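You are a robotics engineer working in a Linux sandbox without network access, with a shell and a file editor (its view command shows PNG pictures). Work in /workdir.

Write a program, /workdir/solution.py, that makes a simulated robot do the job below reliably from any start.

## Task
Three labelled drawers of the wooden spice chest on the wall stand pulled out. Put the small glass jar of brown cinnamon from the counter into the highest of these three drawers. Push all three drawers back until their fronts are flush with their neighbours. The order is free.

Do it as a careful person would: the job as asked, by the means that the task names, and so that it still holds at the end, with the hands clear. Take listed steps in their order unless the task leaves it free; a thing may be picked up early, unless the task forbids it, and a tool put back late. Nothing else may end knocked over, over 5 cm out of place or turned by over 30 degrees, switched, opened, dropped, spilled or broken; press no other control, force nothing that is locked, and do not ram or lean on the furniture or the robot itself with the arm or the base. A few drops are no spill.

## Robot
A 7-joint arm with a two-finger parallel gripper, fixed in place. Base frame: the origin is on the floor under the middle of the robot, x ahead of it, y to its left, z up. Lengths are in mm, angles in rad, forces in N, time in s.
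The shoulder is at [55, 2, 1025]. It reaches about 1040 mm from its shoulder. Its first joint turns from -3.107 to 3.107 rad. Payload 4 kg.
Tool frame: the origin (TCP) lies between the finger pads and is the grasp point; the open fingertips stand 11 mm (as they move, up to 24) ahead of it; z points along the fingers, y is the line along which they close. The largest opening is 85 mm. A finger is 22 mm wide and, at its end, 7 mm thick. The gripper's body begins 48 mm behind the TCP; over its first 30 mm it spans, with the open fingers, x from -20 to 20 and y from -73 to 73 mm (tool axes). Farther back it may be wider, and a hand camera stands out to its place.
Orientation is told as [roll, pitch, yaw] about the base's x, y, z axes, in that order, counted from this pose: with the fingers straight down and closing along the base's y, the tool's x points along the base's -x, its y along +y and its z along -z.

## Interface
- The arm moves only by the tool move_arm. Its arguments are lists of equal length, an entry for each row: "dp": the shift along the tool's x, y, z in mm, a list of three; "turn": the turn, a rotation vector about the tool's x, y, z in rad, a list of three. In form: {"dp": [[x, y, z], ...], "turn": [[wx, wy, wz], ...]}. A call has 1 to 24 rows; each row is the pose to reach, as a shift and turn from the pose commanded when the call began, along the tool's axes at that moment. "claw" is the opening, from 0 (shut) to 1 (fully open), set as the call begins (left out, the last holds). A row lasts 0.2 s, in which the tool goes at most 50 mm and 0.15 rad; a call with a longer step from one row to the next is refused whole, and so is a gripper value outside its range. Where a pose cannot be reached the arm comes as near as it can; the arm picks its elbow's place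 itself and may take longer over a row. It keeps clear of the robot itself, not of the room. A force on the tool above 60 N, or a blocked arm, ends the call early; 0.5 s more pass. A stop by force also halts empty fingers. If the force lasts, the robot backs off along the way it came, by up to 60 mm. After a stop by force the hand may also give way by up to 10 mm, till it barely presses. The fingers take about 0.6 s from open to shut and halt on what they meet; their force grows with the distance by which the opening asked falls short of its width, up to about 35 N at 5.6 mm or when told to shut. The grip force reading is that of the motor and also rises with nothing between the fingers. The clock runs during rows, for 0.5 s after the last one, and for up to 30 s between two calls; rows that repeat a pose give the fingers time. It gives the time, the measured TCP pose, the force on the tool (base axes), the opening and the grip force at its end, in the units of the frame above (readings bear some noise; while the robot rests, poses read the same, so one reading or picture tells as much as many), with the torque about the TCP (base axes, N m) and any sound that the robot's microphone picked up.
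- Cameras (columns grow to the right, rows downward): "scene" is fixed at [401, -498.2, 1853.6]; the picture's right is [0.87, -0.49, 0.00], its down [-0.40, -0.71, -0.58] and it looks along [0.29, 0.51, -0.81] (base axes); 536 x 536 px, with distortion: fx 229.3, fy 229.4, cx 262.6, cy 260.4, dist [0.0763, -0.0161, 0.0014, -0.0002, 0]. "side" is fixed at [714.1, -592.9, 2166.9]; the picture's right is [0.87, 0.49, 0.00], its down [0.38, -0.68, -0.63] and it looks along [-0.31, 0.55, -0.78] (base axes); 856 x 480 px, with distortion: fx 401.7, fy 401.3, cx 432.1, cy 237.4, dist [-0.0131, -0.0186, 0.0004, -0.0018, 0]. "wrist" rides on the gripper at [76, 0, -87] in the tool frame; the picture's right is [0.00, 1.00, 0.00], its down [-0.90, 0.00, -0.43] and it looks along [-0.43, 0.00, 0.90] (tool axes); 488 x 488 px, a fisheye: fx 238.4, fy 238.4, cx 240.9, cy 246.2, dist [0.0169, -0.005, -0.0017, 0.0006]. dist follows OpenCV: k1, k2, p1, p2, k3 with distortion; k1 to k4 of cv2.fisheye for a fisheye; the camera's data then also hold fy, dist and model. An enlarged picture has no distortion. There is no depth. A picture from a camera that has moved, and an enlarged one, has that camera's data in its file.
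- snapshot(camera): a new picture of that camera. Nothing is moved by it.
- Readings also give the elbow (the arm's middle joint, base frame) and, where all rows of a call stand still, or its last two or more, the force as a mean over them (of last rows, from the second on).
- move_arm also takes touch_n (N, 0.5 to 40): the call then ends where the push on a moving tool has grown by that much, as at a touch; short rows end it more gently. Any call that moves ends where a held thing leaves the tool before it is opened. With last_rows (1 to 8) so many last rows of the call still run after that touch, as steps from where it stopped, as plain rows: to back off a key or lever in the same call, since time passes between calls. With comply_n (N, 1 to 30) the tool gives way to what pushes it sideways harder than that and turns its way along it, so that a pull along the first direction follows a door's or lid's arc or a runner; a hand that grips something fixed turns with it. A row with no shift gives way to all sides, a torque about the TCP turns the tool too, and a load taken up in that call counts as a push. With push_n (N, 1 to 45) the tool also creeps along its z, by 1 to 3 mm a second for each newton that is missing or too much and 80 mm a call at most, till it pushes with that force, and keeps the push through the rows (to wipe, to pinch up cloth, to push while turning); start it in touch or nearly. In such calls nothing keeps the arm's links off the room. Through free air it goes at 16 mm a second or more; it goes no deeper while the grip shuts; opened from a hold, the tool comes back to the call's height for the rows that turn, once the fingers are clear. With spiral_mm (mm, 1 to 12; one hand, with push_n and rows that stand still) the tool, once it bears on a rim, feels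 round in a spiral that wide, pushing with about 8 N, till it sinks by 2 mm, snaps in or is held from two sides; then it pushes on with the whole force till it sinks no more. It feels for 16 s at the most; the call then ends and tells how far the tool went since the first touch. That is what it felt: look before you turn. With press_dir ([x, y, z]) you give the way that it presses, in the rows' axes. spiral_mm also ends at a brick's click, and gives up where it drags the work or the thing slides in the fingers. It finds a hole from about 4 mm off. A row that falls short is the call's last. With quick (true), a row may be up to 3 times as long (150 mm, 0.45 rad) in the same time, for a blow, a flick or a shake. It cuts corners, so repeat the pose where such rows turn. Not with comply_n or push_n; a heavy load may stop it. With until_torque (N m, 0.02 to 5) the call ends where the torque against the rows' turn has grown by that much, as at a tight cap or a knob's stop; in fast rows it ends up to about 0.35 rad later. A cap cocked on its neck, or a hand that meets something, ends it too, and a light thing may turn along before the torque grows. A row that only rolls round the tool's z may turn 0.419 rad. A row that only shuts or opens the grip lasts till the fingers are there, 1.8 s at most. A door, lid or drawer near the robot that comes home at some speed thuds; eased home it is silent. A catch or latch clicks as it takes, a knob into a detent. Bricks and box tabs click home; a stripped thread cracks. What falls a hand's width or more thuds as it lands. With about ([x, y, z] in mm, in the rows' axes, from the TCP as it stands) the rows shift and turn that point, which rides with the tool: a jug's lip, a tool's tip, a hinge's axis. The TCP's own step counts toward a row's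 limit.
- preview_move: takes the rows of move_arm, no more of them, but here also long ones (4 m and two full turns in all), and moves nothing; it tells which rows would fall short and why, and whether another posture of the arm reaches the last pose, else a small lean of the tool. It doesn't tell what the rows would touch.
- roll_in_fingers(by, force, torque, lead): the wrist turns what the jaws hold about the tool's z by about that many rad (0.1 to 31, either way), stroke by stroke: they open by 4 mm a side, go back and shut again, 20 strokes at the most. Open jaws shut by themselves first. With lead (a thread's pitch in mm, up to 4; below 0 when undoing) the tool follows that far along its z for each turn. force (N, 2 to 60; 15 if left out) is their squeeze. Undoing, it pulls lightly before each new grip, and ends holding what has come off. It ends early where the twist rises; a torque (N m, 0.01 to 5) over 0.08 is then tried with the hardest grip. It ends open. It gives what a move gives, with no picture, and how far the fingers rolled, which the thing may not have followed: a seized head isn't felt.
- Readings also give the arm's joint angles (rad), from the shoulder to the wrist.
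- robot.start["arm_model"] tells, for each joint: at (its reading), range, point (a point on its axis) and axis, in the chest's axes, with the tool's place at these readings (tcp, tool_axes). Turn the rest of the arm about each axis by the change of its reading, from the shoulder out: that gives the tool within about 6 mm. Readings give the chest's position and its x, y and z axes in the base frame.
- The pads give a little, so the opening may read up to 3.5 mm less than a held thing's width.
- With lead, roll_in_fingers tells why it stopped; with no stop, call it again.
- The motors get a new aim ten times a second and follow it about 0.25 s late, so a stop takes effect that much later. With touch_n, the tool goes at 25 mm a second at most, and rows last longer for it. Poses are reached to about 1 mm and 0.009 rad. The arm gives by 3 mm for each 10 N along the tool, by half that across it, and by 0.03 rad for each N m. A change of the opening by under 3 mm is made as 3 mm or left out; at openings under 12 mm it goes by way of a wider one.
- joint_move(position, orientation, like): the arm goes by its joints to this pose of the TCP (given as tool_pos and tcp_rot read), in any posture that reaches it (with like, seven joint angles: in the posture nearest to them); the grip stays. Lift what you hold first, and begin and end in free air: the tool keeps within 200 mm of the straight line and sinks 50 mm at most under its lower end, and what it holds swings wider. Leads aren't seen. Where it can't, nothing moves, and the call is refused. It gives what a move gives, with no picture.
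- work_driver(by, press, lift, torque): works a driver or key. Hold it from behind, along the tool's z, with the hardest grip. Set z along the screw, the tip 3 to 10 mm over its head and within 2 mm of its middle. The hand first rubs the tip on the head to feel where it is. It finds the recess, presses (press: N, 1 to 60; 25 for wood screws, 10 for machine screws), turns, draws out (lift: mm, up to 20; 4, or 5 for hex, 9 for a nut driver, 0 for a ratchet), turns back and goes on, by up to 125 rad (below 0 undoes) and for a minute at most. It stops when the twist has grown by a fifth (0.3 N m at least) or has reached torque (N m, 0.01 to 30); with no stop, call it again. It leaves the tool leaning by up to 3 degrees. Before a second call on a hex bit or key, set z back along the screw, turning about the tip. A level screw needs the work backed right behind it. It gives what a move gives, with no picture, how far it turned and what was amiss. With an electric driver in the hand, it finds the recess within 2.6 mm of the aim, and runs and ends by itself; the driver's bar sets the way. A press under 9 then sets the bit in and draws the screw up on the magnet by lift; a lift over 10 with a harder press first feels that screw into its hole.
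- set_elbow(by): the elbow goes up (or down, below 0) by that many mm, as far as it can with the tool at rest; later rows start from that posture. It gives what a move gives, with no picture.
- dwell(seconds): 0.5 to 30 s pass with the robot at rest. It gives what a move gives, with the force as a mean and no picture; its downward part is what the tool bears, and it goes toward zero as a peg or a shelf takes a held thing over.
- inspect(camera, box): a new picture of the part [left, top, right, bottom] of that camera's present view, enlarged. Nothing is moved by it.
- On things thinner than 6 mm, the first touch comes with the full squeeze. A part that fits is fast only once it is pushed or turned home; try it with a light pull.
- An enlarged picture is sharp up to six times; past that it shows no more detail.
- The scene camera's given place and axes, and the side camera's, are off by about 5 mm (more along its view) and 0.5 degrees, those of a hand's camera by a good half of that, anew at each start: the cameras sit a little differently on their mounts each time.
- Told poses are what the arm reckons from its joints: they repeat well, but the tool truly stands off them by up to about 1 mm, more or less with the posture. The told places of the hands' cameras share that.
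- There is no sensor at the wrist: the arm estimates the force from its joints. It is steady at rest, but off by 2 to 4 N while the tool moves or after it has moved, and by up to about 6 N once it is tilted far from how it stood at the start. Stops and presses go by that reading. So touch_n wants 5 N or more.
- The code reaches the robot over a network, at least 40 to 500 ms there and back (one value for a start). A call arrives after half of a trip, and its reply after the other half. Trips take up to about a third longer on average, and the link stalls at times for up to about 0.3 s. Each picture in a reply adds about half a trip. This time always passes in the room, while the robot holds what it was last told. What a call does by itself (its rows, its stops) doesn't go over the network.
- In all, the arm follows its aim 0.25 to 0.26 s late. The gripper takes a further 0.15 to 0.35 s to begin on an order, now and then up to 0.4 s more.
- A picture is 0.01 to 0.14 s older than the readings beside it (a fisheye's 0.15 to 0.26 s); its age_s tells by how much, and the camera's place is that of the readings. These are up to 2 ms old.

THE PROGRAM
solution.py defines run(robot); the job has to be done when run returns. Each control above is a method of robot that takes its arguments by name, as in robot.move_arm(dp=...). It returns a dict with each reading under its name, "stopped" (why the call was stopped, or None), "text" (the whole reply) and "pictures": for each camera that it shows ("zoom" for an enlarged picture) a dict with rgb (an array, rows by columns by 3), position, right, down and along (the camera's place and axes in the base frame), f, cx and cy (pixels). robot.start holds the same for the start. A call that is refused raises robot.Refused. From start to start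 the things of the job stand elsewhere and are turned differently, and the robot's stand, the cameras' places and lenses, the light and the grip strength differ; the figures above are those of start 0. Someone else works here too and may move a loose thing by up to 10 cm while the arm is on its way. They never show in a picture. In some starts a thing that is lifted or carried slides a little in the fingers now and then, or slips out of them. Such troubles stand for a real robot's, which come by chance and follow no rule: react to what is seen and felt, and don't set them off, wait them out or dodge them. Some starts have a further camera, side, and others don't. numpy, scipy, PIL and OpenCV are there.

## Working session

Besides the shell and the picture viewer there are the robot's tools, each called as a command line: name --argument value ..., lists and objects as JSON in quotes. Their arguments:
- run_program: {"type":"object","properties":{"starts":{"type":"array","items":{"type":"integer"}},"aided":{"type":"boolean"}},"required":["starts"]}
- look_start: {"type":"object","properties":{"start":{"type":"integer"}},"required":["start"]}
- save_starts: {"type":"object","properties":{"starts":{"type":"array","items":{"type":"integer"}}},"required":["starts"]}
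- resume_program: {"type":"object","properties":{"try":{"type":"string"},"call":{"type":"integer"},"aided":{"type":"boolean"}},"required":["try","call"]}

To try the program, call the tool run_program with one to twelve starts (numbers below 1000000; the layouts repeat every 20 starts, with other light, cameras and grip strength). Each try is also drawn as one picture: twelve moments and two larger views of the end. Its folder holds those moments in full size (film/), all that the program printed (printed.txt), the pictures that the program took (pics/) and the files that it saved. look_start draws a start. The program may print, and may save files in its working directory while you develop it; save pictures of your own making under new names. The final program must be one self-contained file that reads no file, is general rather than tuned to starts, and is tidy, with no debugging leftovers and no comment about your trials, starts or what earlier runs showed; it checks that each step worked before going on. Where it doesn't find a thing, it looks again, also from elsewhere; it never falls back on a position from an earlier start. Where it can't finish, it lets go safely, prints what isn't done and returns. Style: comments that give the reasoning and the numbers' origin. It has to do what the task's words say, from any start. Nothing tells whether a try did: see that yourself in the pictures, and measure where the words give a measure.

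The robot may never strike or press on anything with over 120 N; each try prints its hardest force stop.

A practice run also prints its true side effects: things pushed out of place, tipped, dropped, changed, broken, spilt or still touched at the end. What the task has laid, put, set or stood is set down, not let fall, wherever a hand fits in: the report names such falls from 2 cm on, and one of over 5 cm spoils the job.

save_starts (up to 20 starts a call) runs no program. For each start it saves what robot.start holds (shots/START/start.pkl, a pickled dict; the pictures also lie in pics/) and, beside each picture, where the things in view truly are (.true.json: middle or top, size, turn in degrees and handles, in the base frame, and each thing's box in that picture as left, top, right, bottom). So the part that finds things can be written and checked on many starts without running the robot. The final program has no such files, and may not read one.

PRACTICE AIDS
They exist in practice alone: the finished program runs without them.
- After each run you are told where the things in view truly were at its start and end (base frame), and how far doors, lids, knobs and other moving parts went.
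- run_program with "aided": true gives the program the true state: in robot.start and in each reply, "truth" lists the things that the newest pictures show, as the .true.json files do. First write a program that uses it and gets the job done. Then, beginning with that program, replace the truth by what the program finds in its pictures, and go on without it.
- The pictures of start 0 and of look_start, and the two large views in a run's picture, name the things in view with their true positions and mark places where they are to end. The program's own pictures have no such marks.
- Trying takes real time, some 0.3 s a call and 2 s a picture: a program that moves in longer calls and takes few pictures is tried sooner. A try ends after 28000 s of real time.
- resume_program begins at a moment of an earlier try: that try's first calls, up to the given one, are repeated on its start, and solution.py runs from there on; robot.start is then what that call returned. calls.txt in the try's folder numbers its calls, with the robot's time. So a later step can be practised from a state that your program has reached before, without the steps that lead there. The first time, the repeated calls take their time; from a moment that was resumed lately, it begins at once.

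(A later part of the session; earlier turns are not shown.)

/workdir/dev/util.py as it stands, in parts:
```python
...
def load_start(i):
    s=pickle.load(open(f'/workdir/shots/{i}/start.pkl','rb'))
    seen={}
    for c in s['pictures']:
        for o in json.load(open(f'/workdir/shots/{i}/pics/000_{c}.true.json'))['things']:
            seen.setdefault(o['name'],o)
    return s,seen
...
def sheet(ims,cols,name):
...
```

```bash
cd /workdir; cat dev/p_motion.py
```

```text
import numpy as np
import cv2
from scipy.optimize import least_squares
from scipy.spatial.transform import Rotation as Rot

UP = np.array([0.0, 0.0, 1.0])
DEG = np.pi / 180


class Trouble(Exception):
    """A step could not be done; the text says what is left."""


def unit(v):
    return v / np.linalg.norm(v, axis=-1, keepdims=True)


def level(heading):
    return np.array([np.cos(heading), np.sin(heading), 0.0])


def turn_z(angle):
    return Rot.from_rotvec(UP * angle).as_matrix()


FINGERS_DOWN = np.diag([-1.0, 1.0, -1.0])


def aim(heading, tilt):
    """Tool axes: fingers `tilt` off straight down toward `heading`, closing level, camera on top."""
    z = level(heading) * np.sin(tilt) - UP * np.cos(tilt)
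    y = level(heading - np.pi / 2)
    return np.stack([np.cross(y, z), y, z], 1)


def between(a, b, step_mm, step_rad):
    """Poses along the straight way from pose a (left out) to pose b."""
    turn = Rot.from_matrix(a[1].T @ b[1]).as_rotvec()
    n = int(max(np.linalg.norm(b[0] - a[0]) / step_mm, np.linalg.norm(turn) / step_rad)) + 1
    return [(a[0] + (b[0] - a[0]) * k / n, a[1] @ Rot.from_rotvec(turn * k / n).as_matrix())
            for k in range(1, n + 1)]


def box_distance(points, boxes):
    """Signed distance from each point to the nearest of the boxes [low corner, high corner]."""
    best = np.full(points.shape[:-1], np.inf)
    x, y, z = np.moveaxis(points, -1, 0).astype(np.float32, order='C')
    for low, high in np.asarray(boxes, np.float32):
        d = [np.maximum(low[k] - v, v - high[k]) for k, v in enumerate((x, y, z))]
        outside = np.sqrt(sum(np.maximum(v, 0) ** 2 for v in d))
        best = np.minimum(best, outside + np.minimum(np.maximum(np.maximum(d[0], d[1]), d[2]), 0))
    return best


class Arm:
    """Kinematics from robot.start["arm_model"]; every method works on many postures at once."""

    def __init__(self, start):
        model = start['arm_model']
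        self.at = np.array(model['at'])
        self.range = np.array(model['range'])
        self.point = np.array(model['point']) + start['chest position']
        self.axis = unit(np.array(model['axis']))
        self.tcp = np.array(model['tcp']) + start['chest position']
        self.tool = Rot.from_matrix(np.array(model['tool_axes']).T).as_matrix()
        self.shoulder = np.array([*self.point[0, :2], self.point[1, 2]])
        self.upper, self.fore, self.hand = (
            np.linalg.norm(a - b) for a, b in
            [self.point[[1, 3]], self.point[[3, 5]], (self.point[5], self.tcp)])

    def forward(self, q):
        """Joint points, joint axes, TCP and tool axes."""
        q = np.atleast_2d(q) - self.at
        R, shift = np.tile(np.eye(3), (len(q), 1, 1)), np.zeros((len(q), 3))
        points, axes = [], []
        for point, axis, angle in zip(self.point, self.axis, q.T[:, :, None, None]):
            points.append(R @ point + shift)
            axes.append(R @ axis)
            K = np.cross(np.eye(3), axis)
            R = R @ (np.eye(3) + np.sin(angle) * K + (1 - np.cos(angle)) * (K @ K))
            shift = points[-1] - R @ point
        return np.stack(points, 1), np.stack(axes, 1), R @ self.tcp + shift, R @ self.tool

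    def follow(self, q, pos, R):
        """The least change of the joints that reaches a pose, which is how move_arm behaves."""
        q = np.array(q, float)
        for _ in range(6):
            points, axes, tcp, tool = self.forward(q)
            miss = np.c_[(pos - tcp) / self.hand,
                         Rot.from_matrix(R @ tool.transpose(0, 2, 1)).as_rotvec()]
            reached = np.abs(miss).max(1) < 1e-3
            if reached.all():
                break
            J = np.concatenate([np.cross(axes, tcp[:, None] - points) / self.hand, axes], 2)
            step = (J @ np.linalg.solve(J.transpose(0, 2, 1) @ J + 1e-4 * np.eye(6),
                                        miss[..., None]))[..., 0]
            q += step / np.maximum(1, np.abs(step).max(1, keepdims=True) / 0.4)
        return q, reached

    def postures(self, pos, R):
        """First guesses for a pose: the elbow all round its circle, shoulder and wrist both ways."""
        to_wrist = pos - R[:, 2] * self.hand - self.shoulder
        span = np.linalg.norm(to_wrist)
        along = (self.upper ** 2 - self.fore ** 2 + span ** 2) / (2 * span)
        if abs(along) >= self.upper:
            return np.zeros((0, 7))
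        n = to_wrist / span
        side = unit(np.cross(UP, n) + 1e-6)
        swing = np.linspace(-np.pi, np.pi, 24, endpoint=False)[:, None]
        upper = along * n + np.sqrt(self.upper ** 2 - along ** 2) * (
            np.cos(swing) * np.cross(n, side) + np.sin(swing) * side)
        found = []
        for flip in (1, -1):
            q1 = np.arctan2(flip * upper[:, 1], flip * upper[:, 0])
            q2 = flip * np.arccos(upper[:, 2] / self.upper)
            turned = Rot.from_euler('ZY', np.c_[q1, q2])
            fore = unit(turned.inv().apply(to_wrist - upper))
            q3, q4 = -np.arctan2(fore[:, 1], fore[:, 0]), np.arccos(fore[:, 2])
            turned = turned * Rot.from_euler('ZY', np.c_[-q3, q4])
            M = turned.inv().as_matrix() @ R @ np.diag([-1.0, -1.0, 1.0])
            for bend in (1, -1):
                q5 = -np.arctan2(bend * M[:, 1, 2], bend * M[:, 0, 2])
                q6 = bend * np.arccos(np.clip(M[:, 2, 2], -1, 1))
                q7 = -np.arctan2(bend * M[:, 2, 1], -bend * M[:, 2, 0])
                found.append(np.c_[q1, q2, q3, q4, q5, q6, q7])
        q = np.concatenate(found)
        return q[self.slack(q) > 0.05]

    def slack(self, q):
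        """How far the nearest joint is from its end."""
        return np.minimum(q - self.range[:, 0], self.range[:, 1] - q).min(-1)

    def balls(self, q, hand):
        """Centres and radii of balls that cover the links and, after them, the hand."""
        points, _, tcp, tool = self.forward(q)
        centres = [points[:, a] * (1 - t) + points[:, b] * t for a, b, t, _ in LINK_BALLS]
        in_hand = tcp[:, None] + hand[:, :3] @ tool.transpose(0, 2, 1)
        return (np.concatenate([np.stack(centres, 1), in_hand], 1),
                np.r_[[ball[3] for ball in LINK_BALLS], hand[:, 3]])


LINK_BALLS = ([(1, 3, t, 60) for t in np.linspace(0.35, 1, 7)]
              + [(3, 5, t, 58) for t in np.linspace(0.14, 1, 7)]
              + [(5, 6, t, 46) for t in (0.25, 0.5, 0.75, 1)])
BODY_BALLS = [(0, 0, -160, 41), (0, 0, -128, 41), (0, 22, -92, 24), (0, -22, -92, 24),
              (0, 0, -65, 23), (81, 0, -102, 24), (55, 0, -118, 16), (-44, 0, -100, 20),
              (-44, 0, -114, 20), (58, 30, -155, 27), (58, 0, -155, 27), (58, -30, -155, 27)]


def hand_balls(opening, tips=True):
    rows = [(opening / 2 + 10, -32, 18), (opening / 4 + 36, -54, 20), (opening / 8 + 46, -76, 21)]
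    if tips:
        rows += [(opening / 2 + 5, 12, 14), (opening / 2 + 7, -8, 14)]
    return np.array(BODY_BALLS + [(0, s * y, z, r) for s in (1, -1) for y, z, r in rows], float)


OWN_BOXES = [[(-80, 140, 700), (-25, 198, 1520)], [(-95, 60, 1495), (56, 270, 1610)],
             [(-80, -150, 0), (160, 200, 900)]]


class Mover:
    """Plans and makes the moves. `room` gives the distance of points to the furniture."""

    def __init__(self, robot):
        self.robot, self.arm = robot, Arm(robot.start)
        self.random = np.random.default_rng(0)
        self.note(robot.start)

    def note(self, reply):
        self.q = np.array(reply['joint angles'])
        self.pos = np.array(reply['tool_pos'])
        self.axes = Rot.from_euler('xyz', reply['tcp_rot']).as_matrix() @ FINGERS_DOWN
        self.force = np.array(reply['contact_force'])
        self.opening = reply['grip_width']
        self.stopped = reply['stopped']
        log('state', reply['time'], self.pos, self.q, self.force, self.opening, self.stopped,
            {k: v for k, v in reply.items() if k not in self.robot.start and 'joints allow' not in k})

    def gaps(self, q, hand, room):
        centres, radii = self.arm.balls(q, hand)
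        return np.minimum(room(centres), box_distance(centres, OWN_BOXES)) - radii

    def rate(self, options, hand, room, least, q=None):
        """Rank ways to do a piece of work: options are (cost, poses), all with as many poses."""
        seeds = [self.arm.postures(*poses[0]) if q is None else q[None] for _, poses in options]
        which = np.repeat(np.arange(len(options)), [len(s) for s in seeds])
        q = np.concatenate(seeds)
        first, gap, slack = None, np.full(len(q), np.inf), np.full(len(q), np.inf)
        link_gap = gap.copy()
        for k in range(len(options[0][1])):
            if not len(q):
                return []
            pos = np.array([poses[k][0] for _, poses in options])[which]
            R = np.array([poses[k][1] for _, poses in options])[which]
            q, reached = self.arm.follow(q, pos, R)
            first = q if first is None else first
            gaps = self.gaps(q, hand, room)
            gap = np.minimum(gap, gaps.min(1))
            link_gap = np.minimum(link_gap, gaps[:, :len(LINK_BALLS)].min(1))
            slack = np.minimum(slack, self.arm.slack(q))
            keep = reached & (gap > least) & (slack > 0.1)
            q, first, which, gap, link_gap, slack = (
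                v[keep] for v in (q, first, which, gap, link_gap, slack))
        cost = (np.array([c for c, _ in options])[which] + 0.25 * np.linalg.norm(first - self.q, axis=1)
                - 0.6 * np.sqrt(np.clip(gap + 3, 0, 35)) - np.minimum(link_gap, 50) / 25 - 4 * np.minimum(slack, 0.5))
        return [(first[i], options[which[i]][1], cost[i], gap[i], slack[i]) for i in np.argsort(cost)]

    def route(self, goal, hand, room, upright=None):
        """A short way in joint space that keeps clear: two via postures, improved by random search."""
        ends = np.array([self.q, goal])
        allowed = np.minimum(self.gaps(ends, hand, room).min(0) - 3, 12)
        t = np.linspace(0, 1, 4 + int(np.abs(goal - self.q).max() / 0.25))[:, None]

        def judge(vias):
            knots = np.concatenate([np.tile(self.q, (len(vias), 1, 1)), vias,
                                    np.tile(goal, (len(vias), 1, 1))], 1)
            q = (knots[:, :-1, None] * (1 - t) + knots[:, 1:, None] * t).reshape(-1, 7)
            gaps = self.gaps(q, hand, room).reshape(len(vias), -1, len(allowed))
            short = np.maximum(allowed - gaps, 0).max((1, 2))
            cost = (np.linalg.norm(np.diff(knots, axis=1), axis=2).sum(1) + 0.5 * short + 3 * (short > 0)
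                    + 8 * (np.maximum(1 - gaps.min(2) / 35, 0) ** 2).mean(1))
            if upright is not None:
                lean = 1 - (self.arm.forward(q)[3] @ upright)[:, 2].reshape(len(vias), -1)
                cost += 20 * lean.max(1)
            return cost, short

        best = (self.q + (goal - self.q) * np.array([[1 / 3], [2 / 3]]))[None]
        (cost,), (short,) = judge(best)
        straight = cost
        for spread in (0.6, 0.4, 0.3, 0.2, 0.15, 0.1, 0.05) * 3:
            if short == 0 and spread == 0.6 and cost < np.linalg.norm(goal - self.q) + 1.5:
                break
            noise = self.random.normal(0, spread, (60, 3, 7)) * (self.random.random((60, 1, 7)) < 0.6)
            vias = np.clip(best + noise[:, :1] + 0.5 * noise[:, 1:], self.arm.range[:, 0] + 0.1,
                           self.arm.range[:, 1] - 0.1)
            costs, shorts = judge(vias)
            k = np.argmin(costs)
            if costs[k] < cost:
                best, cost, short = vias[k:k + 1], costs[k], shorts[k]
        log('route', round(straight, 2), round(cost, 2), round(short, 1), np.linalg.norm(goal - self.q))
        if short > 0:
            return None
        return [goal] if cost == straight else [*best[0], goal]

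    def travel(self, way):
        for knot in way:
            begin = self.q
            n = int(np.abs(knot - begin).max() / 0.8) + 1
            for k in range(1, n + 1):
                q = begin + (knot - begin) * k / n
                _, _, pos, R = self.arm.forward(q)
                try:
                    self.note(self.robot.joint_move(
                        position=pos[0].tolist(), like=q.tolist(),
                        orientation=Rot.from_matrix(R[0] @ FINGERS_DOWN).as_euler('xyz').tolist()))
                except self.robot.Refused as refusal:
                    log('refused', refusal, q)
                    return False
                if self.stopped:
                    return False
        return True

    def go_to_best(self, options, work_hand, work_room, least, hand, room, upright=None):
        """Go to the first pose of the best option that can be got to; give its poses."""
        ranked = self.rate(options, work_hand, work_room, least)
        log('ranked', len(ranked), ranked[0][2:] if ranked else None)
        tried = []
        for q, poses, *_ in ranked:
            if any(np.abs(q - other).max() < 0.35 for other in tried):
                continue
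            if self.gaps(q, hand, room).min() < least:
                continue
            tried.append(q)
            way = self.route(q, hand, room, upright)
            if way and self.travel(way):
                return poses
            if len(tried) == 8:
                break
        return None

    def line(self, poses, step=20, **how):
        """Straight moves through the poses, `step` mm a row; False if stopped on the way."""
        rows, last = [], (self.pos, self.axes)
        for pose in poses:
            rows += between(last, pose, step, step / 300)
            last = pose
        for k in range(0, len(rows), 24):
            part = rows[k:k + 24]
            self.note(self.robot.move_arm(
                dp=[(self.axes.T @ (pos - self.pos)).tolist() for pos, _ in part],
                turn=[Rot.from_matrix(self.axes.T @ R).as_rotvec().tolist() for _, R in part], **how))
            if self.stopped:
                return False
        return True

    def shift(self, by, step=20, **how):
        return self.line([(self.pos + by, self.axes)], step, **how)

    def grip(self, opening):
        self.note(self.robot.move_arm(dp=[[0, 0, 0]], turn=[[0, 0, 0]], claw=opening / 85))
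```

```bash
cd /workdir; cat dev/p_aided.py; cat dev/util.py; ls runs runs/008_start7; cat runs/008_start7/log.txt | tail -40
```

```text
import pickle, time
np.set_printoptions(precision=2, suppress=True, linewidth=200)
def log(*a): print(*a, file=open('log.txt', 'a'))

COLUMN, ROW = 150.0, 108.0
PANEL_X, PANEL_THICK, PANEL_HALF, PANEL_TOP, PANEL_BOTTOM = 21, 12, 70, 60, -42
FLOOR = -33
KNOB_X = -5
JAR_HEIGHT, JAR_RADIUS = 84, 25
GRIP_DEPTH = 18
GRIP_TILT = 45 * DEG
CAMERA = np.array([76.0, 0, -87])

class Chest:
    def __init__(self, origin, heading, out):
        self.origin, self.heading, self.out = origin, heading, out
        self.axes = turn_z(heading)
    def knob(self, d, out=None):
        return self.origin + self.axes @ [-(self.out.get(d, 0) if out is None else out), -COLUMN * d[0], -ROW * d[1]]
    def room(self, without=None, hollow=None, counter=1000, unknown=False):
        z0 = self.origin[2]
        boxes = [[(KNOB_X - (125 if unknown else 0), -3 * COLUMN - 82, -2 * ROW - 58), (200, 82, 76)] , [(150, -2000, -2000), (900, 2000, 2000)],
                 [(-200, -1500, -2000), (200, -4.3 * COLUMN, 1200 - z0)]]
        if hollow: boxes[0][0] = (PANEL_X, *boxes[0][0][1:]); boxes.append([(KNOB_X, -3 * COLUMN - 82, -2 * ROW - 58), (30, 82, -46)])
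        for d, out in self.out.items():
            if d == without: continue
            at = np.array([-out, -COLUMN * d[0], -ROW * d[1]])
            if d == hollow:
                boxes += [at + [(PANEL_X, -PANEL_HALF, PANEL_BOTTOM), (PANEL_X + PANEL_THICK, PANEL_HALF, PANEL_TOP)],
                          at + [(KNOB_X, -PANEL_HALF, PANEL_BOTTOM), (PANEL_X, PANEL_HALF, 15)],
                          at + [(PANEL_X, 61, PANEL_BOTTOM), (170, PANEL_HALF, 42)], at + [(PANEL_X, -PANEL_HALF, PANEL_BOTTOM), (170, -61, 42)]]
            else:
                boxes += [at + [(KNOB_X, -PANEL_HALF, PANEL_BOTTOM), (170, PANEL_HALF, PANEL_TOP)]]
        return lambda p: np.minimum(box_distance((p - self.origin) @ self.axes, boxes), p[..., 2] - counter)

def run(robot):
    m = Mover(robot); rec = []
    def snap(tag, zoom=None):
        r = robot.snapshot(camera='wrist')
        rec.append(dict(tag=tag, pic=r['pictures']['wrist'], truth=r.get('truth'), pos=m.pos, axes=m.axes, opening=m.opening, q=m.q))
        for o in r.get('truth', []): seen[o['name']] = o
        if zoom:
            z = robot.inspect(camera='wrist', box=zoom); rec[-1]['zoom'] = z['pictures']['zoom']
    seen = {o['name']: o for o in robot.start['truth']}
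    d = seen['cinnamon drawer']; inn = -unit(np.array(d['axis']))
    chest = Chest(np.array(d['handles'][0]) + inn * d['now'], np.arctan2(inn[1], inn[0]), {(0, 0): 120, (2, 1): 80, (1, 2): 100})
    try: job(robot, m, chest, snap, seen)
    finally: pickle.dump(dict(rec=rec, origin=chest.origin, heading=chest.heading), open('rec.pkl', 'wb'))

def look_options(target, headings, tilts, dists, best):
    return [(abs(h - best[0]) + abs(t - best[1]) + abs(d - best[2]) / 150,
             [(target - aim(h, t) @ (CAMERA + [0, 0, d]), aim(h, t))]) for h in headings for t in tilts for d in dists]

def push(m, chest, d, snap):
    inn = chest.axes[:, 0]; face = chest.knob(d) + inn * KNOB_X; out = chest.out[d]
    options = []
    for yaw in np.arange(-30, 31, 15) * DEG:
        for tilt in np.array([45, 58, 70, 82]) * DEG:
            R = aim(chest.heading + yaw, tilt)
            tip = R @ [11 * (tilt < 85 * DEG), 7 * np.sign(R[:, 1] @ inn) * (abs(yaw) > 0.1), 24]
            options.append((2 * abs(yaw) + 1.5 * (np.pi / 2 - tilt), [(face + inn * s - tip, R) for s in np.linspace(-35, out, 5)]))
    poses = m.go_to_best(options, hand_balls(0, False), chest.room(without=d), 10, hand_balls(0), chest.room())
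    if not poses: raise Trouble('no push')
    R = poses[0][1]; log('push', d, R[:, 2] @ chest.axes)
    snap(f'prepush{d}')
    home = poses[-1][0]
    def rep(t): log('  ', t, 'to home', (m.pos - home) @ chest.axes, 'force', m.force @ chest.axes, m.stopped)
    rep('start')
    m.line([(home - inn * 12, R)], 8); rep('most')
    m.line([(home + inn * 12, R)], 1.5, touch_n=12); rep('home')
    m.shift(-inn * 60); chest.out.pop(d); snap(f'pushed{d}')

def job(robot, m, chest, snap, seen):
    inn = chest.axes[:, 0]
    unknown = chest.room(unknown=True)
    gap = m.gaps(m.q, hand_balls(85), unknown).min()
    log('gap', gap)
    if gap < 20: m.shift(-inn * (30 - gap))
    log('gap', m.gaps(m.q, hand_balls(85), unknown).min())
    m.grip(0)
    mid = chest.knob((1.5, 1), 30)
    opts = look_options(mid, chest.heading + np.arange(-45, 46, 15) * DEG, np.array([45, 58, 70, 82]) * DEG, (320, 380, 440), (chest.heading, 70 * DEG, 380))
    if not m.go_to_best(opts, hand_balls(0), unknown, 25, hand_balls(0), unknown): raise Trouble('no look')
    log('look', m.axes[:, 2] @ chest.axes); snap('chest')
    for d in ((1, 2), (2, 1)): push(m, chest, d, snap)
    # jar
    def lid(): return np.array(seen['cinnamon jar']['centre']) + UP * 42
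    spot = chest.origin + chest.axes @ [-510, -750, 0]; spot[2] = 950
    h0 = np.arctan2(*(spot - m.arm.shoulder)[1::-1])
    opts = look_options(spot, h0 + np.arange(-30, 31, 15) * DEG, np.arange(15, 46, 15) * DEG, (300, 350, 400), (h0, 25 * DEG, 350))
    if not m.go_to_best(opts, hand_balls(0), chest.room(), 25, hand_balls(0), chest.room()): raise Trouble('no look')
    m.grip(85); snap('counter')
    for attempt in range(4):
        g = lid() - UP * GRIP_DEPTH; h0 = np.arctan2(*(g - m.arm.shoulder)[1::-1])
        opts = []
        for yaw in np.arange(-45, 46, 15) * DEG:
            R = aim(h0 + yaw, GRIP_TILT); way = aim(h0 + yaw, 20 * DEG)[:, 2]
            opts.append((abs(yaw), [(g - way * s, R) for s in (160, 100, 50, 0)] + [(g + UP * s, R) for s in (60, 130)]))
        poses = m.go_to_best(opts, hand_balls(85), chest.room(counter=900), 5, hand_balls(85), chest.room())
        if not poses: raise Trouble('no grasp')
        R = poses[0][1]; way = unit(poses[3][0] - poses[0][0]); snap('jar160')
        for s in (60, 0):
            m.line([(lid() - UP * GRIP_DEPTH - way * s, R)]); snap(f'jar{s}'); log('jar', lid())
        m.grip(0); snap('gripped'); w = m.opening; g = m.pos; rel = lid() - m.pos
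        m.shift(UP * 15, 5); snap('lift15'); log('LIFT', m.opening - w, lid() - m.pos - rel)
        if np.linalg.norm(lid() - m.pos - rel) < 5:
            m.shift(UP * 115); snap('lifted'); log('LIFT', m.opening - w, lid() - m.pos - rel)
            if np.linalg.norm(lid() - m.pos - rel) < 6: break
        m.line([(m.pos - UP * (lid()[2] - 951 + 3), R)], 3, touch_n=6); m.grip(85); m.line([(m.pos - way * 160, R)]); snap('again')
    d = (0, 0)
    foot = chest.knob(d) + inn * (PANEL_X + PANEL_THICK + 66) + UP * FLOOR
    hang = JAR_HEIGHT - (lid() - m.pos)[2]
    up_in_tool = aim(0, GRIP_TILT).T @ UP
    jar_balls = np.array([[*(up_in_tool * z), 29] for z in (-hang + 14, -hang + 40, 0)])
    opts = []
    import itertools
    for yaw, swing, lean, far in itertools.product(np.array([0, 7, 14, -7, -14]) * DEG, np.array([0, 20, -20]) * DEG, np.array([0, 10, 20]) * DEG, (40, 110)):
        poses = []
        for back, rise, share in ((far, 120, 1), (far * 0.7, 120, 1), (far * 0.4, 118, 1), (12, 112, 1), (8, 75, 0.7), (3, 40, 0.3), (0, 15, 0), (0, 0, 0)):
            R = aim(chest.heading + yaw + swing * share, GRIP_TILT + lean * share)
            poses.append((foot - inn * back + UP * rise + R @ up_in_tool * hang, R))
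        opts.append((4 * abs(yaw) + abs(swing) + 2 * lean, poses))
    poses = m.go_to_best(opts, hand_balls(50), chest.room(hollow=d), -2, np.r_[hand_balls(50), jar_balls], chest.room(), up_in_tool)
    if not poses: raise Trouble('no place')
    log('place', poses[0][1][:, 2] @ chest.axes)
    m.line(poses[:1]); snap('carried'); m.line(poses[1:4], 15)
    m.line(poses[4:-1] + [(poses[-1][0] - UP * 10, poses[-1][1])], 5, touch_n=7); log('down', m.pos - poses[-1][0]); snap('down')
    m.grip(68)
    m.line([(m.pos - m.axes[:, 2] * 45 + UP * 10, m.axes)], 10)
    m.line([(m.pos - m.axes[:, 2] * 30 - inn * 50, m.axes)]); snap('back2'); log('jar', seen['cinnamon jar'])
    m.grip(0)
    push(m, chest, d, snap)
    opts = look_options(mid, chest.heading + np.arange(-45, 46, 15) * DEG, np.array([45, 58, 70, 82]) * DEG, (280, 320, 380), (chest.heading, 60 * DEG, 300))
    m.go_to_best(opts, hand_balls(0), chest.room(), 25, hand_balls(0), chest.room()); snap('end')
import pickle, json, glob, numpy as np, cv2
from PIL import Image
from scipy.spatial.transform import Rotation as Rot
def load_start(i):
    s=pickle.load(open(f'/workdir/shots/{i}/start.pkl','rb'))
    seen={}
    for c in s['pictures']:
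        for o in json.load(open(f'/workdir/shots/{i}/pics/000_{c}.true.json'))['things']:
            seen.setdefault(o['name'],o)
    return s,seen
def axes(p): return np.array([p['right'],p['down'],p['along']],float)
def proj(p,X):
    X=np.asarray(X,float); c=(X-p['position'])@axes(p).T
    fy=p.get('fy',p['f']); m=p.get('model')
    if m=='fisheye':
        r=np.hypot(c[...,0],c[...,1]); t=np.arctan2(r,c[...,2]); k=p['dist']
        td=t*(1+k[0]*t**2+k[1]*t**4+k[2]*t**6+k[3]*t**8); s=td/np.maximum(r,1e-9); x=c[...,0]*s;y=c[...,1]*s
    else:
        x=c[...,0]/c[...,2];y=c[...,1]/c[...,2]
        if m=='radial':
            k1,k2,p1,p2,k3=p['dist']; r2=x*x+y*y; g=1+k1*r2+k2*r2**2+k3*r2**3
            x,y=x*g+2*p1*x*y+p2*(r2+2*x*x), y*g+p1*(r2+2*y*y)+2*p2*x*y
    return np.stack([p['f']*x+p['cx'],fy*y+p['cy']],-1)
def chest_frame(seen):
    d=seen['cinnamon drawer']; a=np.array(d['axis'],float); a/=np.linalg.norm(a)
    inn=-a; left=np.cross([0,0,1],inn)
    R=np.stack([inn,left,[0,0,1]],1)
    o=np.array(d['handles'][0])+inn*d['now']   # shut top-left knob
    return R,o
def sheet(ims,cols,name):
    w=max(i.shape[1] for i in ims);h=max(i.shape[0] for i in ims)
    rows=(len(ims)+cols-1)//cols
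    W=np.zeros((rows*h,cols*w,3),np.uint8)
    for k,i in enumerate(ims):
        if i.ndim==2: i=np.stack([i]*3,-1)
        W[(k//cols)*h:(k//cols)*h+i.shape[0],(k%cols)*w:(k%cols)*w+i.shape[1]]=i
    Image.fromarray(W).save(name)
runs:
002_start0
003_start0
005_start0
006_start0
007_start0
007_start1
007_start11
008_start13
008_start17
008_start2
008_start24
008_start26
008_start29
008_start3
008_start5
008_start7
008_start8

runs/008_start7:
calls.txt
film
film.png
log.txt
pics
printed.txt
rec.pkl
solution.py
state 13.9 [ 479.2  312.1 1142.4] [ 0.43 -0.04 -0.24  2.23 -0.29 -0.23  0.67] [ 0.   4.5 -1.7] 0.0 None {}
state 16.5 [ 467.5  361.1 1077.4] [-0.11  0.29 -0.91  2.33 -0.14 -0.6   0.33] [ 0.4  4.2 -1.8] 0.0 None {}
push (1, 2) [ 0.94 -0.   -0.34]
   start to home [-134.93   -0.19   -0.47] force [ 3.25  2.69 -1.8 ] None
state 21.0 [ 553.4  447.4 1078.3] [ 0.18  0.5  -0.7   1.98 -0.3  -0.5   0.54] [-2.7  2.9 -2.1] 0.0 None {}
   most to home [-13.17   0.09   0.43] force [ 0.14  3.96 -2.1 ] None
state 24.5 [ 562.1  456.4 1078.4] [ 0.21  0.52 -0.68  1.94 -0.31 -0.48  0.56] [-1.3  1.8 -0.5] 0.0 stopped in row 13: the force on the tool changed by as much as was asked; the commanded pose now lies on the row's line, as far along as the tool got {'heard': 'thud', 'stopped in row 13': "the force on the tool changed by as much as was asked; the commanded pose now lies on the row's line, as far along as the tool got"}
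   home to home [-0.65  0.31  0.53] force [ 0.35  2.19 -0.5 ] stopped in row 13: the force on the tool changed by as much as was asked; the commanded pose now lies on the row's line, as far along as the tool got
state 26.0 [ 520.1  414.6 1079.1] [ 0.1   0.42 -0.76  2.12 -0.24 -0.55  0.46] [-0.7  5.4 -1.3] 0.0 None {}
ranked 745 (np.float64(-6.812399883707803), np.float64(38.98591613769531), np.float64(0.4453403160688536))
route 1.9 1.9 0.0 1.2366789607522455
state 28.6 [ 557.   359.3 1099.6] [-0.35  0.54 -1.1   2.1  -0.06 -0.47  0.51] [-0.1  6.2 -1.6] 0.0 None {}
state 30.7 [ 588.7  269.7 1181.2] [-0.81  0.66 -1.46  2.08  0.1  -0.39  0.58] [-0.7  3.9  0.3] 0.0 None {}
push (2, 1) [ 0.99 -0.   -0.14]
   start to home [-114.88   -0.52    0.75] force [2.26 3.25 0.3 ] None
state 34.4 [ 658.9  342.6 1179.4] [-0.44  0.7  -1.2   1.83  0.04 -0.37  0.62] [-4.5  1.1  0.7] 0.0 None {}
   most to home [-13.69   1.39  -1.05] force [-2.4   3.96  0.7 ] None
state 37.9 [ 668.1  351.8 1179.4] [-0.4   0.71 -1.17  1.79  0.03 -0.35  0.62] [-2.1  2.1  0. ] 0.0 stopped in row 14: the force on the tool changed by as much as was asked; the commanded pose now lies on the row's line, as far along as the tool got {'stopped in row 14': "the force on the tool changed by as much as was asked; the commanded pose now lies on the row's line, as far along as the tool got"}
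   home to home [-0.68  1.39 -1.05] force [0.   2.97 0.  ] stopped in row 14: the force on the tool changed by as much as was asked; the commanded pose now lies on the row's line, as far along as the tool got
state 39.5 [ 627.1  309.1 1180.4] [-0.6   0.67 -1.31  1.95  0.08 -0.39  0.58] [ 0.4  5.2 -0.2] 0.0 None {}
ranked 1401 (np.float64(-6.945810032732254), np.float64(71.65103149414062), np.float64(0.8652979403576748))
route 2.07 2.07 0.0 2.0662854981111964
state 42.8 [ 638.4   42.4 1160.4] [-1.19  0.41 -1.39  1.81  0.15  0.28  0.21] [-0.9  3.3  1.9] 0.0 None {}
state 45.7 [ 473.8 -214.7 1139.5] [-1.78  0.16 -1.47  1.67  0.28  0.95 -0.23] [-0.6  3.  -1.4] 0.0 None {}
state 47.5 [ 473.7 -214.9 1139.9] [-1.78  0.16 -1.47  1.66  0.28  0.95 -0.23] [-0.6  3.3 -1.1] 84.7 None {'mean force': [-0.68, 3.34, -1.12]}
ranked 332 (np.float64(-5.851439725681681), np.float64(10.51470472789947), np.float64(0.7048873741183397))
route 1.42 1.42 0.0 1.4172054082461467
state 49.9 [ 555.  -196.  1120.7] [-1.37  0.29 -1.28  1.71  0.62  0.76 -0.5 ] [-3.5  1.5 -0.2] 84.7 None {}
state 52.0 [ 649.8  -95.2 1083.1] [-0.96  0.44 -1.13  1.75  1.02  0.57 -0.84] [-1.6  2.5 -0.6] 84.7 None {}
state 54.4 [ 684.2 -100.2  989.8] [-0.71  0.56 -0.81  1.83  1.46  0.4  -1.27] [-1.4  5.3  0.1] 84.7 None {}
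jar [ 679. -149.  951.]
state 56.3 [ 681.2 -162.5  956.7] [-0.76  0.62 -0.72  1.87  1.85  0.33 -1.55] [ 1.5 -7.4 29.6] 85.5 None {}
jar [ 677. -175.  957.]
state 58.5 [ 678.9 -148.9  932.4] [-0.77  0.66 -0.73  1.88  1.87  0.31 -1.58] [0.1 5.8 0. ] 0.0 None {'mean force': [-0.23, 2.16, 5.72]}
state 60.5 [ 679.3 -148.9  948.2] [-0.76  0.62 -0.7   1.86  1.72  0.27 -1.46] [-1.7  3.5 -0.6] 0.0 None {}
LIFT 0.0 [ -0.4   0.  -15.8]
state 62.8 [ 678.4 -149.   963.4] [-0.76  0.59 -0.71  1.84  1.51  0.28 -1.25] [-1.5  3.3 -0.7] 0.0 None {}
state 64.6 [ 678.4 -149.   963.2] [-0.76  0.59 -0.71  1.84  1.51  0.28 -1.25] [-1.5  3.4 -0.6] 84.7 None {'mean force': [-1.55, 3.3, -0.64]}
state 67.0 [ 624.4 -140.5 1113.5] [-1.22  0.43 -1.3   1.73  0.86  0.6  -0.6 ] [ 0.4  2.6 -0.6] 84.7 None {}
ranked 0 None
```

View /workdir/runs/008_start7/film.png

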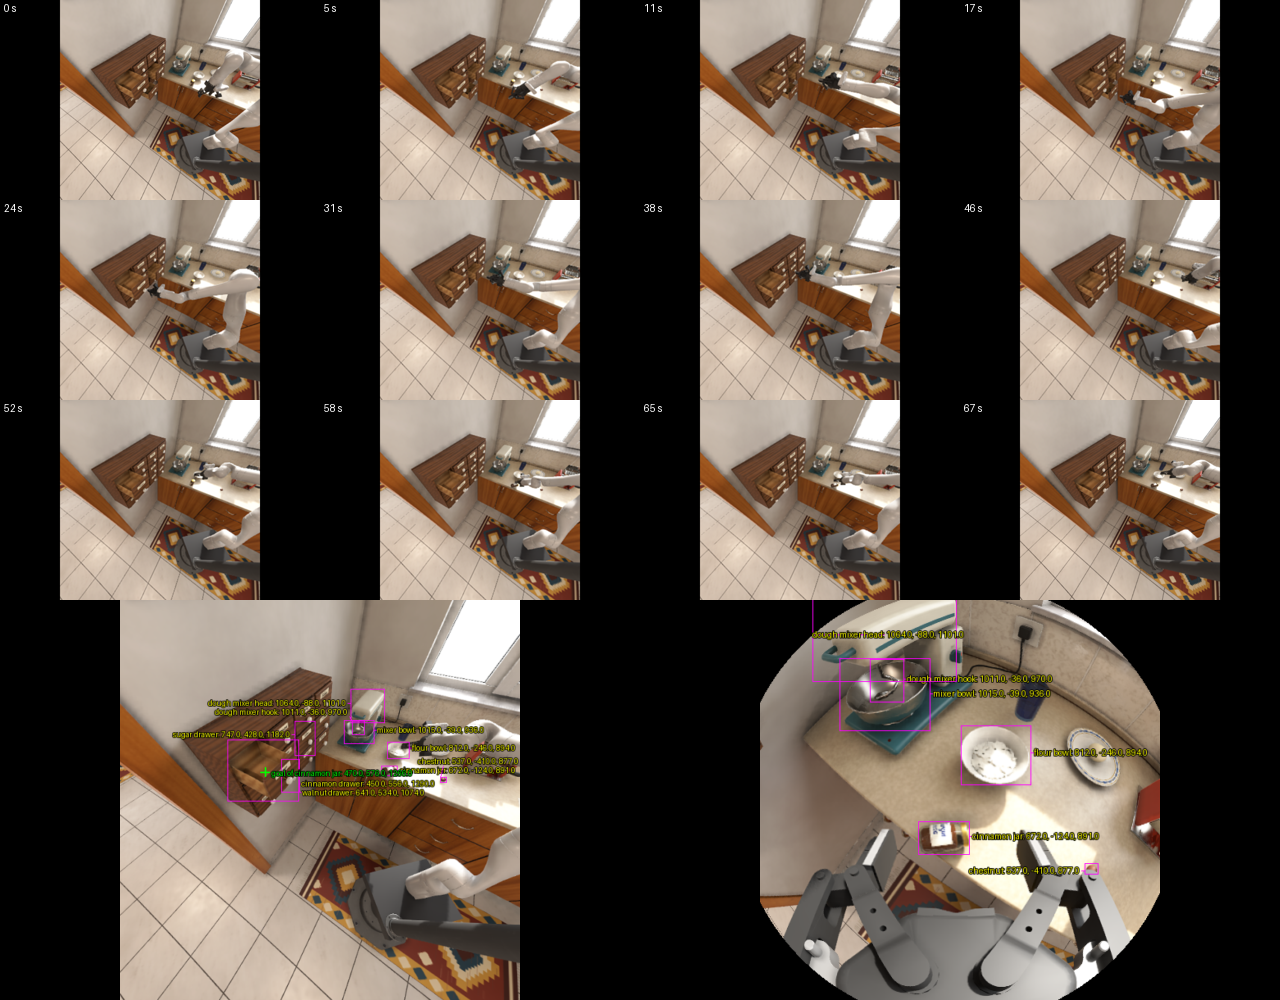

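```bash
cd /workdir; for s in 2 3 5 7 8 13 17 24 26 29; do echo "== $s"; grep -E "^(jar|LIFT|down|refused)" runs/008_start$s/log.txt | cut -c1-200; done; cd dev; python -c "
import pickle,numpy as np
from util import *
r=pickle.load(open('../runs/008_start7/rec.pkl','rb'))
ims=[]
for e in r['rec']:
    j=[o for o in e['truth'] if o['name']=='cinnamon jar']
    print(e['tag'],e['pos'],j[0] if j else None)
    if e['tag'] in('counter','jar160','jar60','jar0','gripped','again'): ims.append(e['pic']['rgb'])
sheet(ims,3,'/workdir/dev/s7.png')
"
```

```text
== 2
jar [ 483. -357.  951.]
jar [ 483. -357.  951.]
LIFT 0.0 [-0.3  0.3  0. ]
LIFT 0.0 [-0.7 -0.3  0.2]
down [-1.  -0.1  0. ]
jar {'name': 'cinnamon jar', 'centre': [322.0, 641.0, 1305.0], 'size': [50.0, 48.0, 84.0], 'yaw': -102.0, 'tilt': 0, 'foot_top_z': [1263.0, 1347.0]}
refused it found no way there; nothing moved [-2.81 -1.01  0.27  1.24  2.2   1.26 -1.48]
== 3
jar [  21. -613.  951.]
jar [  21. -613.  951.]
LIFT 0.0 [ 0.1 -0.4 -0.3]
LIFT 0.0 [-0.2  0.9 -0.1]
down [-0.3  0.4 -0.1]
jar {'name': 'cinnamon jar', 'centre': [481.0, 125.0, 1305.0], 'size': [50.0, 48.0, 84.0], 'yaw': 29.0, 'tilt': 0, 'foot_top_z': [1263.0, 1347.0]}
refused it found no way there; nothing moved [ 1.01 -0.83  0.3   1.63  1.13  1.35 -0.98]
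refused it found no way there; nothing moved [ 1.42 -0.91 -0.14  1.92  1.08  1.54 -1.24]
== 5
jar [ 203. -529.  951.]
jar [ 203. -529.  951.]
LIFT 0.0 [-0.9  0.5  0. ]
LIFT 0.0 [-0.2  0.4 -0.3]
down [-0.3 -0.2  1. ]
jar {'name': 'cinnamon jar', 'centre': [481.0, 126.0, 1305.0], 'size': [50.0, 48.0, 84.0], 'yaw': -145.0, 'tilt': 0, 'foot_top_z': [1263.0, 1347.0]}
refused it found no way there; nothing moved [ 0.98 -0.99  0.06  1.81  0.97  1.48 -1.01]
== 7
jar [ 679. -149.  951.]
jar [ 677. -175.  957.]
LIFT 0.0 [ -0.4   0.  -15.8]
== 8
jar [ -13. -566.  951.]
jar [ -13. -566.  951.]
LIFT 0.0 [ 0.3 -0.2 -0.3]
LIFT 0.0 [0.7 0.6 0. ]
down [0. 0. 0.]
jar {'name': 'cinnamon jar', 'centre': [431.0, 75.0, 1305.0], 'size': [50.0, 48.0, 84.0], 'yaw': -103.0, 'tilt': 0, 'foot_top_z': [1263.0, 1347.0]}
== 13
jar [ 462. -565.  951.]
jar [ 462. -565.  951.]
LIFT 0.0 [-0.1 -0.2 -0.3]
LIFT 0.0 [ 0.2  0.5 -0.4]
down [-1.3 -0.7 -0.3]
jar {'name': 'cinnamon jar', 'centre': [730.0, 74.0, 1305.0], 'size': [50.0, 48.0, 84.0], 'yaw': 134.0, 'tilt': 0, 'foot_top_z': [1263.0, 1347.0]}
== 17
jar [  68. -648.  951.]
jar [  68. -648.  951.]
LIFT 0.0 [ 0.4 -0.7  0. ]
LIFT 0.0 [ 0.3 -0.6 -0.4]
refused it found no way there; nothing moved [-2.63  0.29 -0.92  1.88 -1.42 -0.16  1.65]
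refused it found no way there; nothing moved [-2.92 -0.21 -0.47  2.21 -1.    0.36  0.95]
refused it found no way there; nothing moved [-2.38  0.75 -1.29  1.32 -1.81 -0.97  2.23]
refused it found no way there; nothing moved [-2.06  0.36 -0.8   1.6  -0.68  0.42  1.14]
down [-0.8  0.3 -0.4]
jar {'name': 'cinnamon jar', 'centre': [680.0, 26.0, 1305.0], 'size': [50.0, 48.0, 84.0], 'yaw': -157.0, 'tilt': 0, 'foot_top_z': [1263.0, 1347.0]}
== 24
jar [  32. -710.  951.]
jar [  32. -710.  951.]
LIFT 0.0 [ 0.6 -0.6  0.2]
LIFT 0.0 [ 0.   0.  -0.3]
down [-0.2 -0.2 -0.1]
jar {'name': 'cinnamon jar', 'centre': [531.0, 174.0, 1305.0], 'size': [50.0, 48.0, 84.0], 'yaw': 143.0, 'tilt': 0, 'foot_top_z': [1263.0, 1347.0]}
refused it found no way there; nothing moved [ 1.69 -0.46  0.45  1.5   1.29  0.93 -1.21]
== 26
jar [ 617. -436.  951.]
jar [ 617. -436.  951.]
LIFT 0.0 [-0.3  0.4  0. ]
LIFT 0.0 [-0.6  0.2 -0.1]
down [0.1 0.9 0. ]
jar {'name': 'cinnamon jar', 'centre': [463.0, 500.0, 1305.0], 'size': [50.0, 48.0, 84.0], 'yaw': 27.0, 'tilt': 0, 'foot_top_z': [1263.0, 1347.0]}
== 29
jar [  54. -680.  951.]
jar [  54. -680.  951.]
LIFT 0.0 [  0.1  -2.7 -10.4]
jar [  54. -683.  951.]
jar [  54. -683.  951.]
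LIFT 0.0 [ 0.  -0.4 -0.6]
LIFT 0.0 [-0.4 -0.9 -0.4]
down [-0.1 -0.5  5.7]
jar {'name': 'cinnamon jar', 'centre': [634.0, 174.0, 1305.0], 'size': [50.0, 48.0, 84.0], 'yaw': -108.0, 'tilt': 0, 'foot_top_z': [1263.0, 1347.0]}
chest [ 466.5  143.3 1216.9] {'name': 'cinnamon jar', 'centre': [704.0, -104.0, 909.0], 'size': [50.0, 48.0, 84.0], 'yaw': 139.0, 'tilt': 0, 'foot_top_z': [867.0, 951.0]}
prepush(1, 2) [ 467.5  361.1 1077.4] {'name': 'cinnamon jar', 'centre': [704.0, -104.0, 909.0], 'size': [50.0, 48.0, 84.0], 'yaw': 139.0, 'tilt': 0, 'foot_top_z': [867.0, 951.0]}
pushed(1, 2) [ 520.1  414.6 1079.1] {'name': 'cinnamon jar', 'centre': [704.0, -104.0, 909.0], 'size': [50.0, 48.0, 84.0], 'yaw': 139.0, 'tilt': 0, 'foot_top_z': [867.0, 951.0]}
prepush(2, 1) [ 588.7  269.7 1181.2] {'name': 'cinnamon jar', 'centre': [704.0, -104.0, 909.0], 'size': [50.0, 48.0, 84.0], 'yaw': 139.0, 'tilt': 0, 'foot_top_z': [867.0, 951.0]}
pushed(2, 1) [ 627.1  309.1 1180.4] {'name': 'cinnamon jar', 'centre': [704.0, -104.0, 909.0], 'size': [50.0, 48.0, 84.0], 'yaw': 139.0, 'tilt': 0, 'foot_top_z': [867.0, 951.0]}
counter [ 473.7 -214.9 1139.9] {'name': 'cinnamon jar', 'centre': [704.0, -104.0, 909.0], 'size': [50.0, 48.0, 84.0], 'yaw': 139.0, 'tilt': 0, 'foot_top_z': [867.0, 951.0]}
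jar160 [ 649.8  -95.2 1083.1] {'name': 'cinnamon jar', 'centre': [704.0, -104.0, 909.0], 'size': [50.0, 48.0, 84.0], 'yaw': 139.0, 'tilt': 0, 'foot_top_z': [867.0, 951.0]}
jar60 [ 684.2 -100.2  989.8] {'name': 'cinnamon jar', 'centre': [679.0, -149.0, 909.0], 'size': [50.0, 48.0, 84.0], 'yaw': 143.0, 'tilt': 0, 'foot_top_z': [867.0, 951.0]}
jar0 [ 681.2 -162.5  956.7] {'name': 'cinnamon jar', 'centre': [677.0, -175.0, 915.0], 'size': [50.0, 48.0, 84.0], 'yaw': 150.0, 'tilt': 32, 'foot_top_z': [862.0, 968.0]}
gripped [ 678.9 -148.9  932.4] {'name': 'cinnamon jar', 'centre': [672.0, -124.0, 891.0], 'size': [50.0, 48.0, 84.0], 'yaw': 179.0, 'tilt': 90, 'foot_top_z': [857.0, 925.0]}
lift15 [ 679.3 -148.9  948.2] {'name': 'cinnamon jar', 'centre': [672.0, -124.0, 891.0], 'size': [50.0, 48.0, 84.0], 'yaw': 179.0, 'tilt': 90, 'foot_top_z': [857.0, 925.0]}
again [ 624.4 -140.5 1113.5] {'name': 'cinnamon jar', 'centre': [672.0, -124.0, 891.0], 'size': [50.0, 48.0, 84.0], 'yaw': 179.0, 'tilt': 90, 'foot_top_z': [857.0, 925.0]}
```

```bash
cd /workdir/dev; python -c "
from util import *
ims=[]
for i in range(20):
    s,seen=load_start(i)
    ims.append(cv2.resize(s['pictures']['scene']['rgb'],(360,360),interpolation=cv2.INTER_AREA))
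sheet(ims,5,'sc.png')
p=s['pictures']['scene']; print({k:v for k,v in p.items() if k!='rgb'})
p=s['pictures']['wrist']; print({k:v for k,v in p.items() if k!='rgb'})
print([k for k in s])
"
```

```text
{'position': array([ 221.5,  497. , 1695.3]), 'right': array([-0.9004, -0.435 ,  0.    ]), 'down': array([-0.1472,  0.3047, -0.941 ]), 'along': array([ 0.4094, -0.8473, -0.3384]), 'f': 209.4, 'cx': 262.6, 'cy': 260.4, 'fy': 209.5, 'dist': array([ 0.0763, -0.0161,  0.0014, -0.0002,  0.    ]), 'model': 'radial', 'age_s': 0.031}
{'position': array([ 295.7,  -25.6, 1215.6]), 'right': array([-6.e-04,  1.e+00,  1.e-04]), 'down': array([9.034e-01, 4.000e-04, 4.288e-01]), 'along': array([ 4.288e-01,  4.000e-04, -9.034e-01]), 'f': 238.4, 'cx': 240.9, 'cy': 246.2, 'fy': 238.4, 'dist': array([ 0.0169, -0.005 , -0.0017,  0.0006]), 'model': 'fisheye', 'age_s': 0.167}
['stopped', 'text', 'time', 'tool_pos', 'tcp_rot', 'contact_force', 'moment', 'grip_width', 'finger_force', 'joint angles', 'elbow', 'chest position', 'chest axes', 'pictures', 'arm_model']
```

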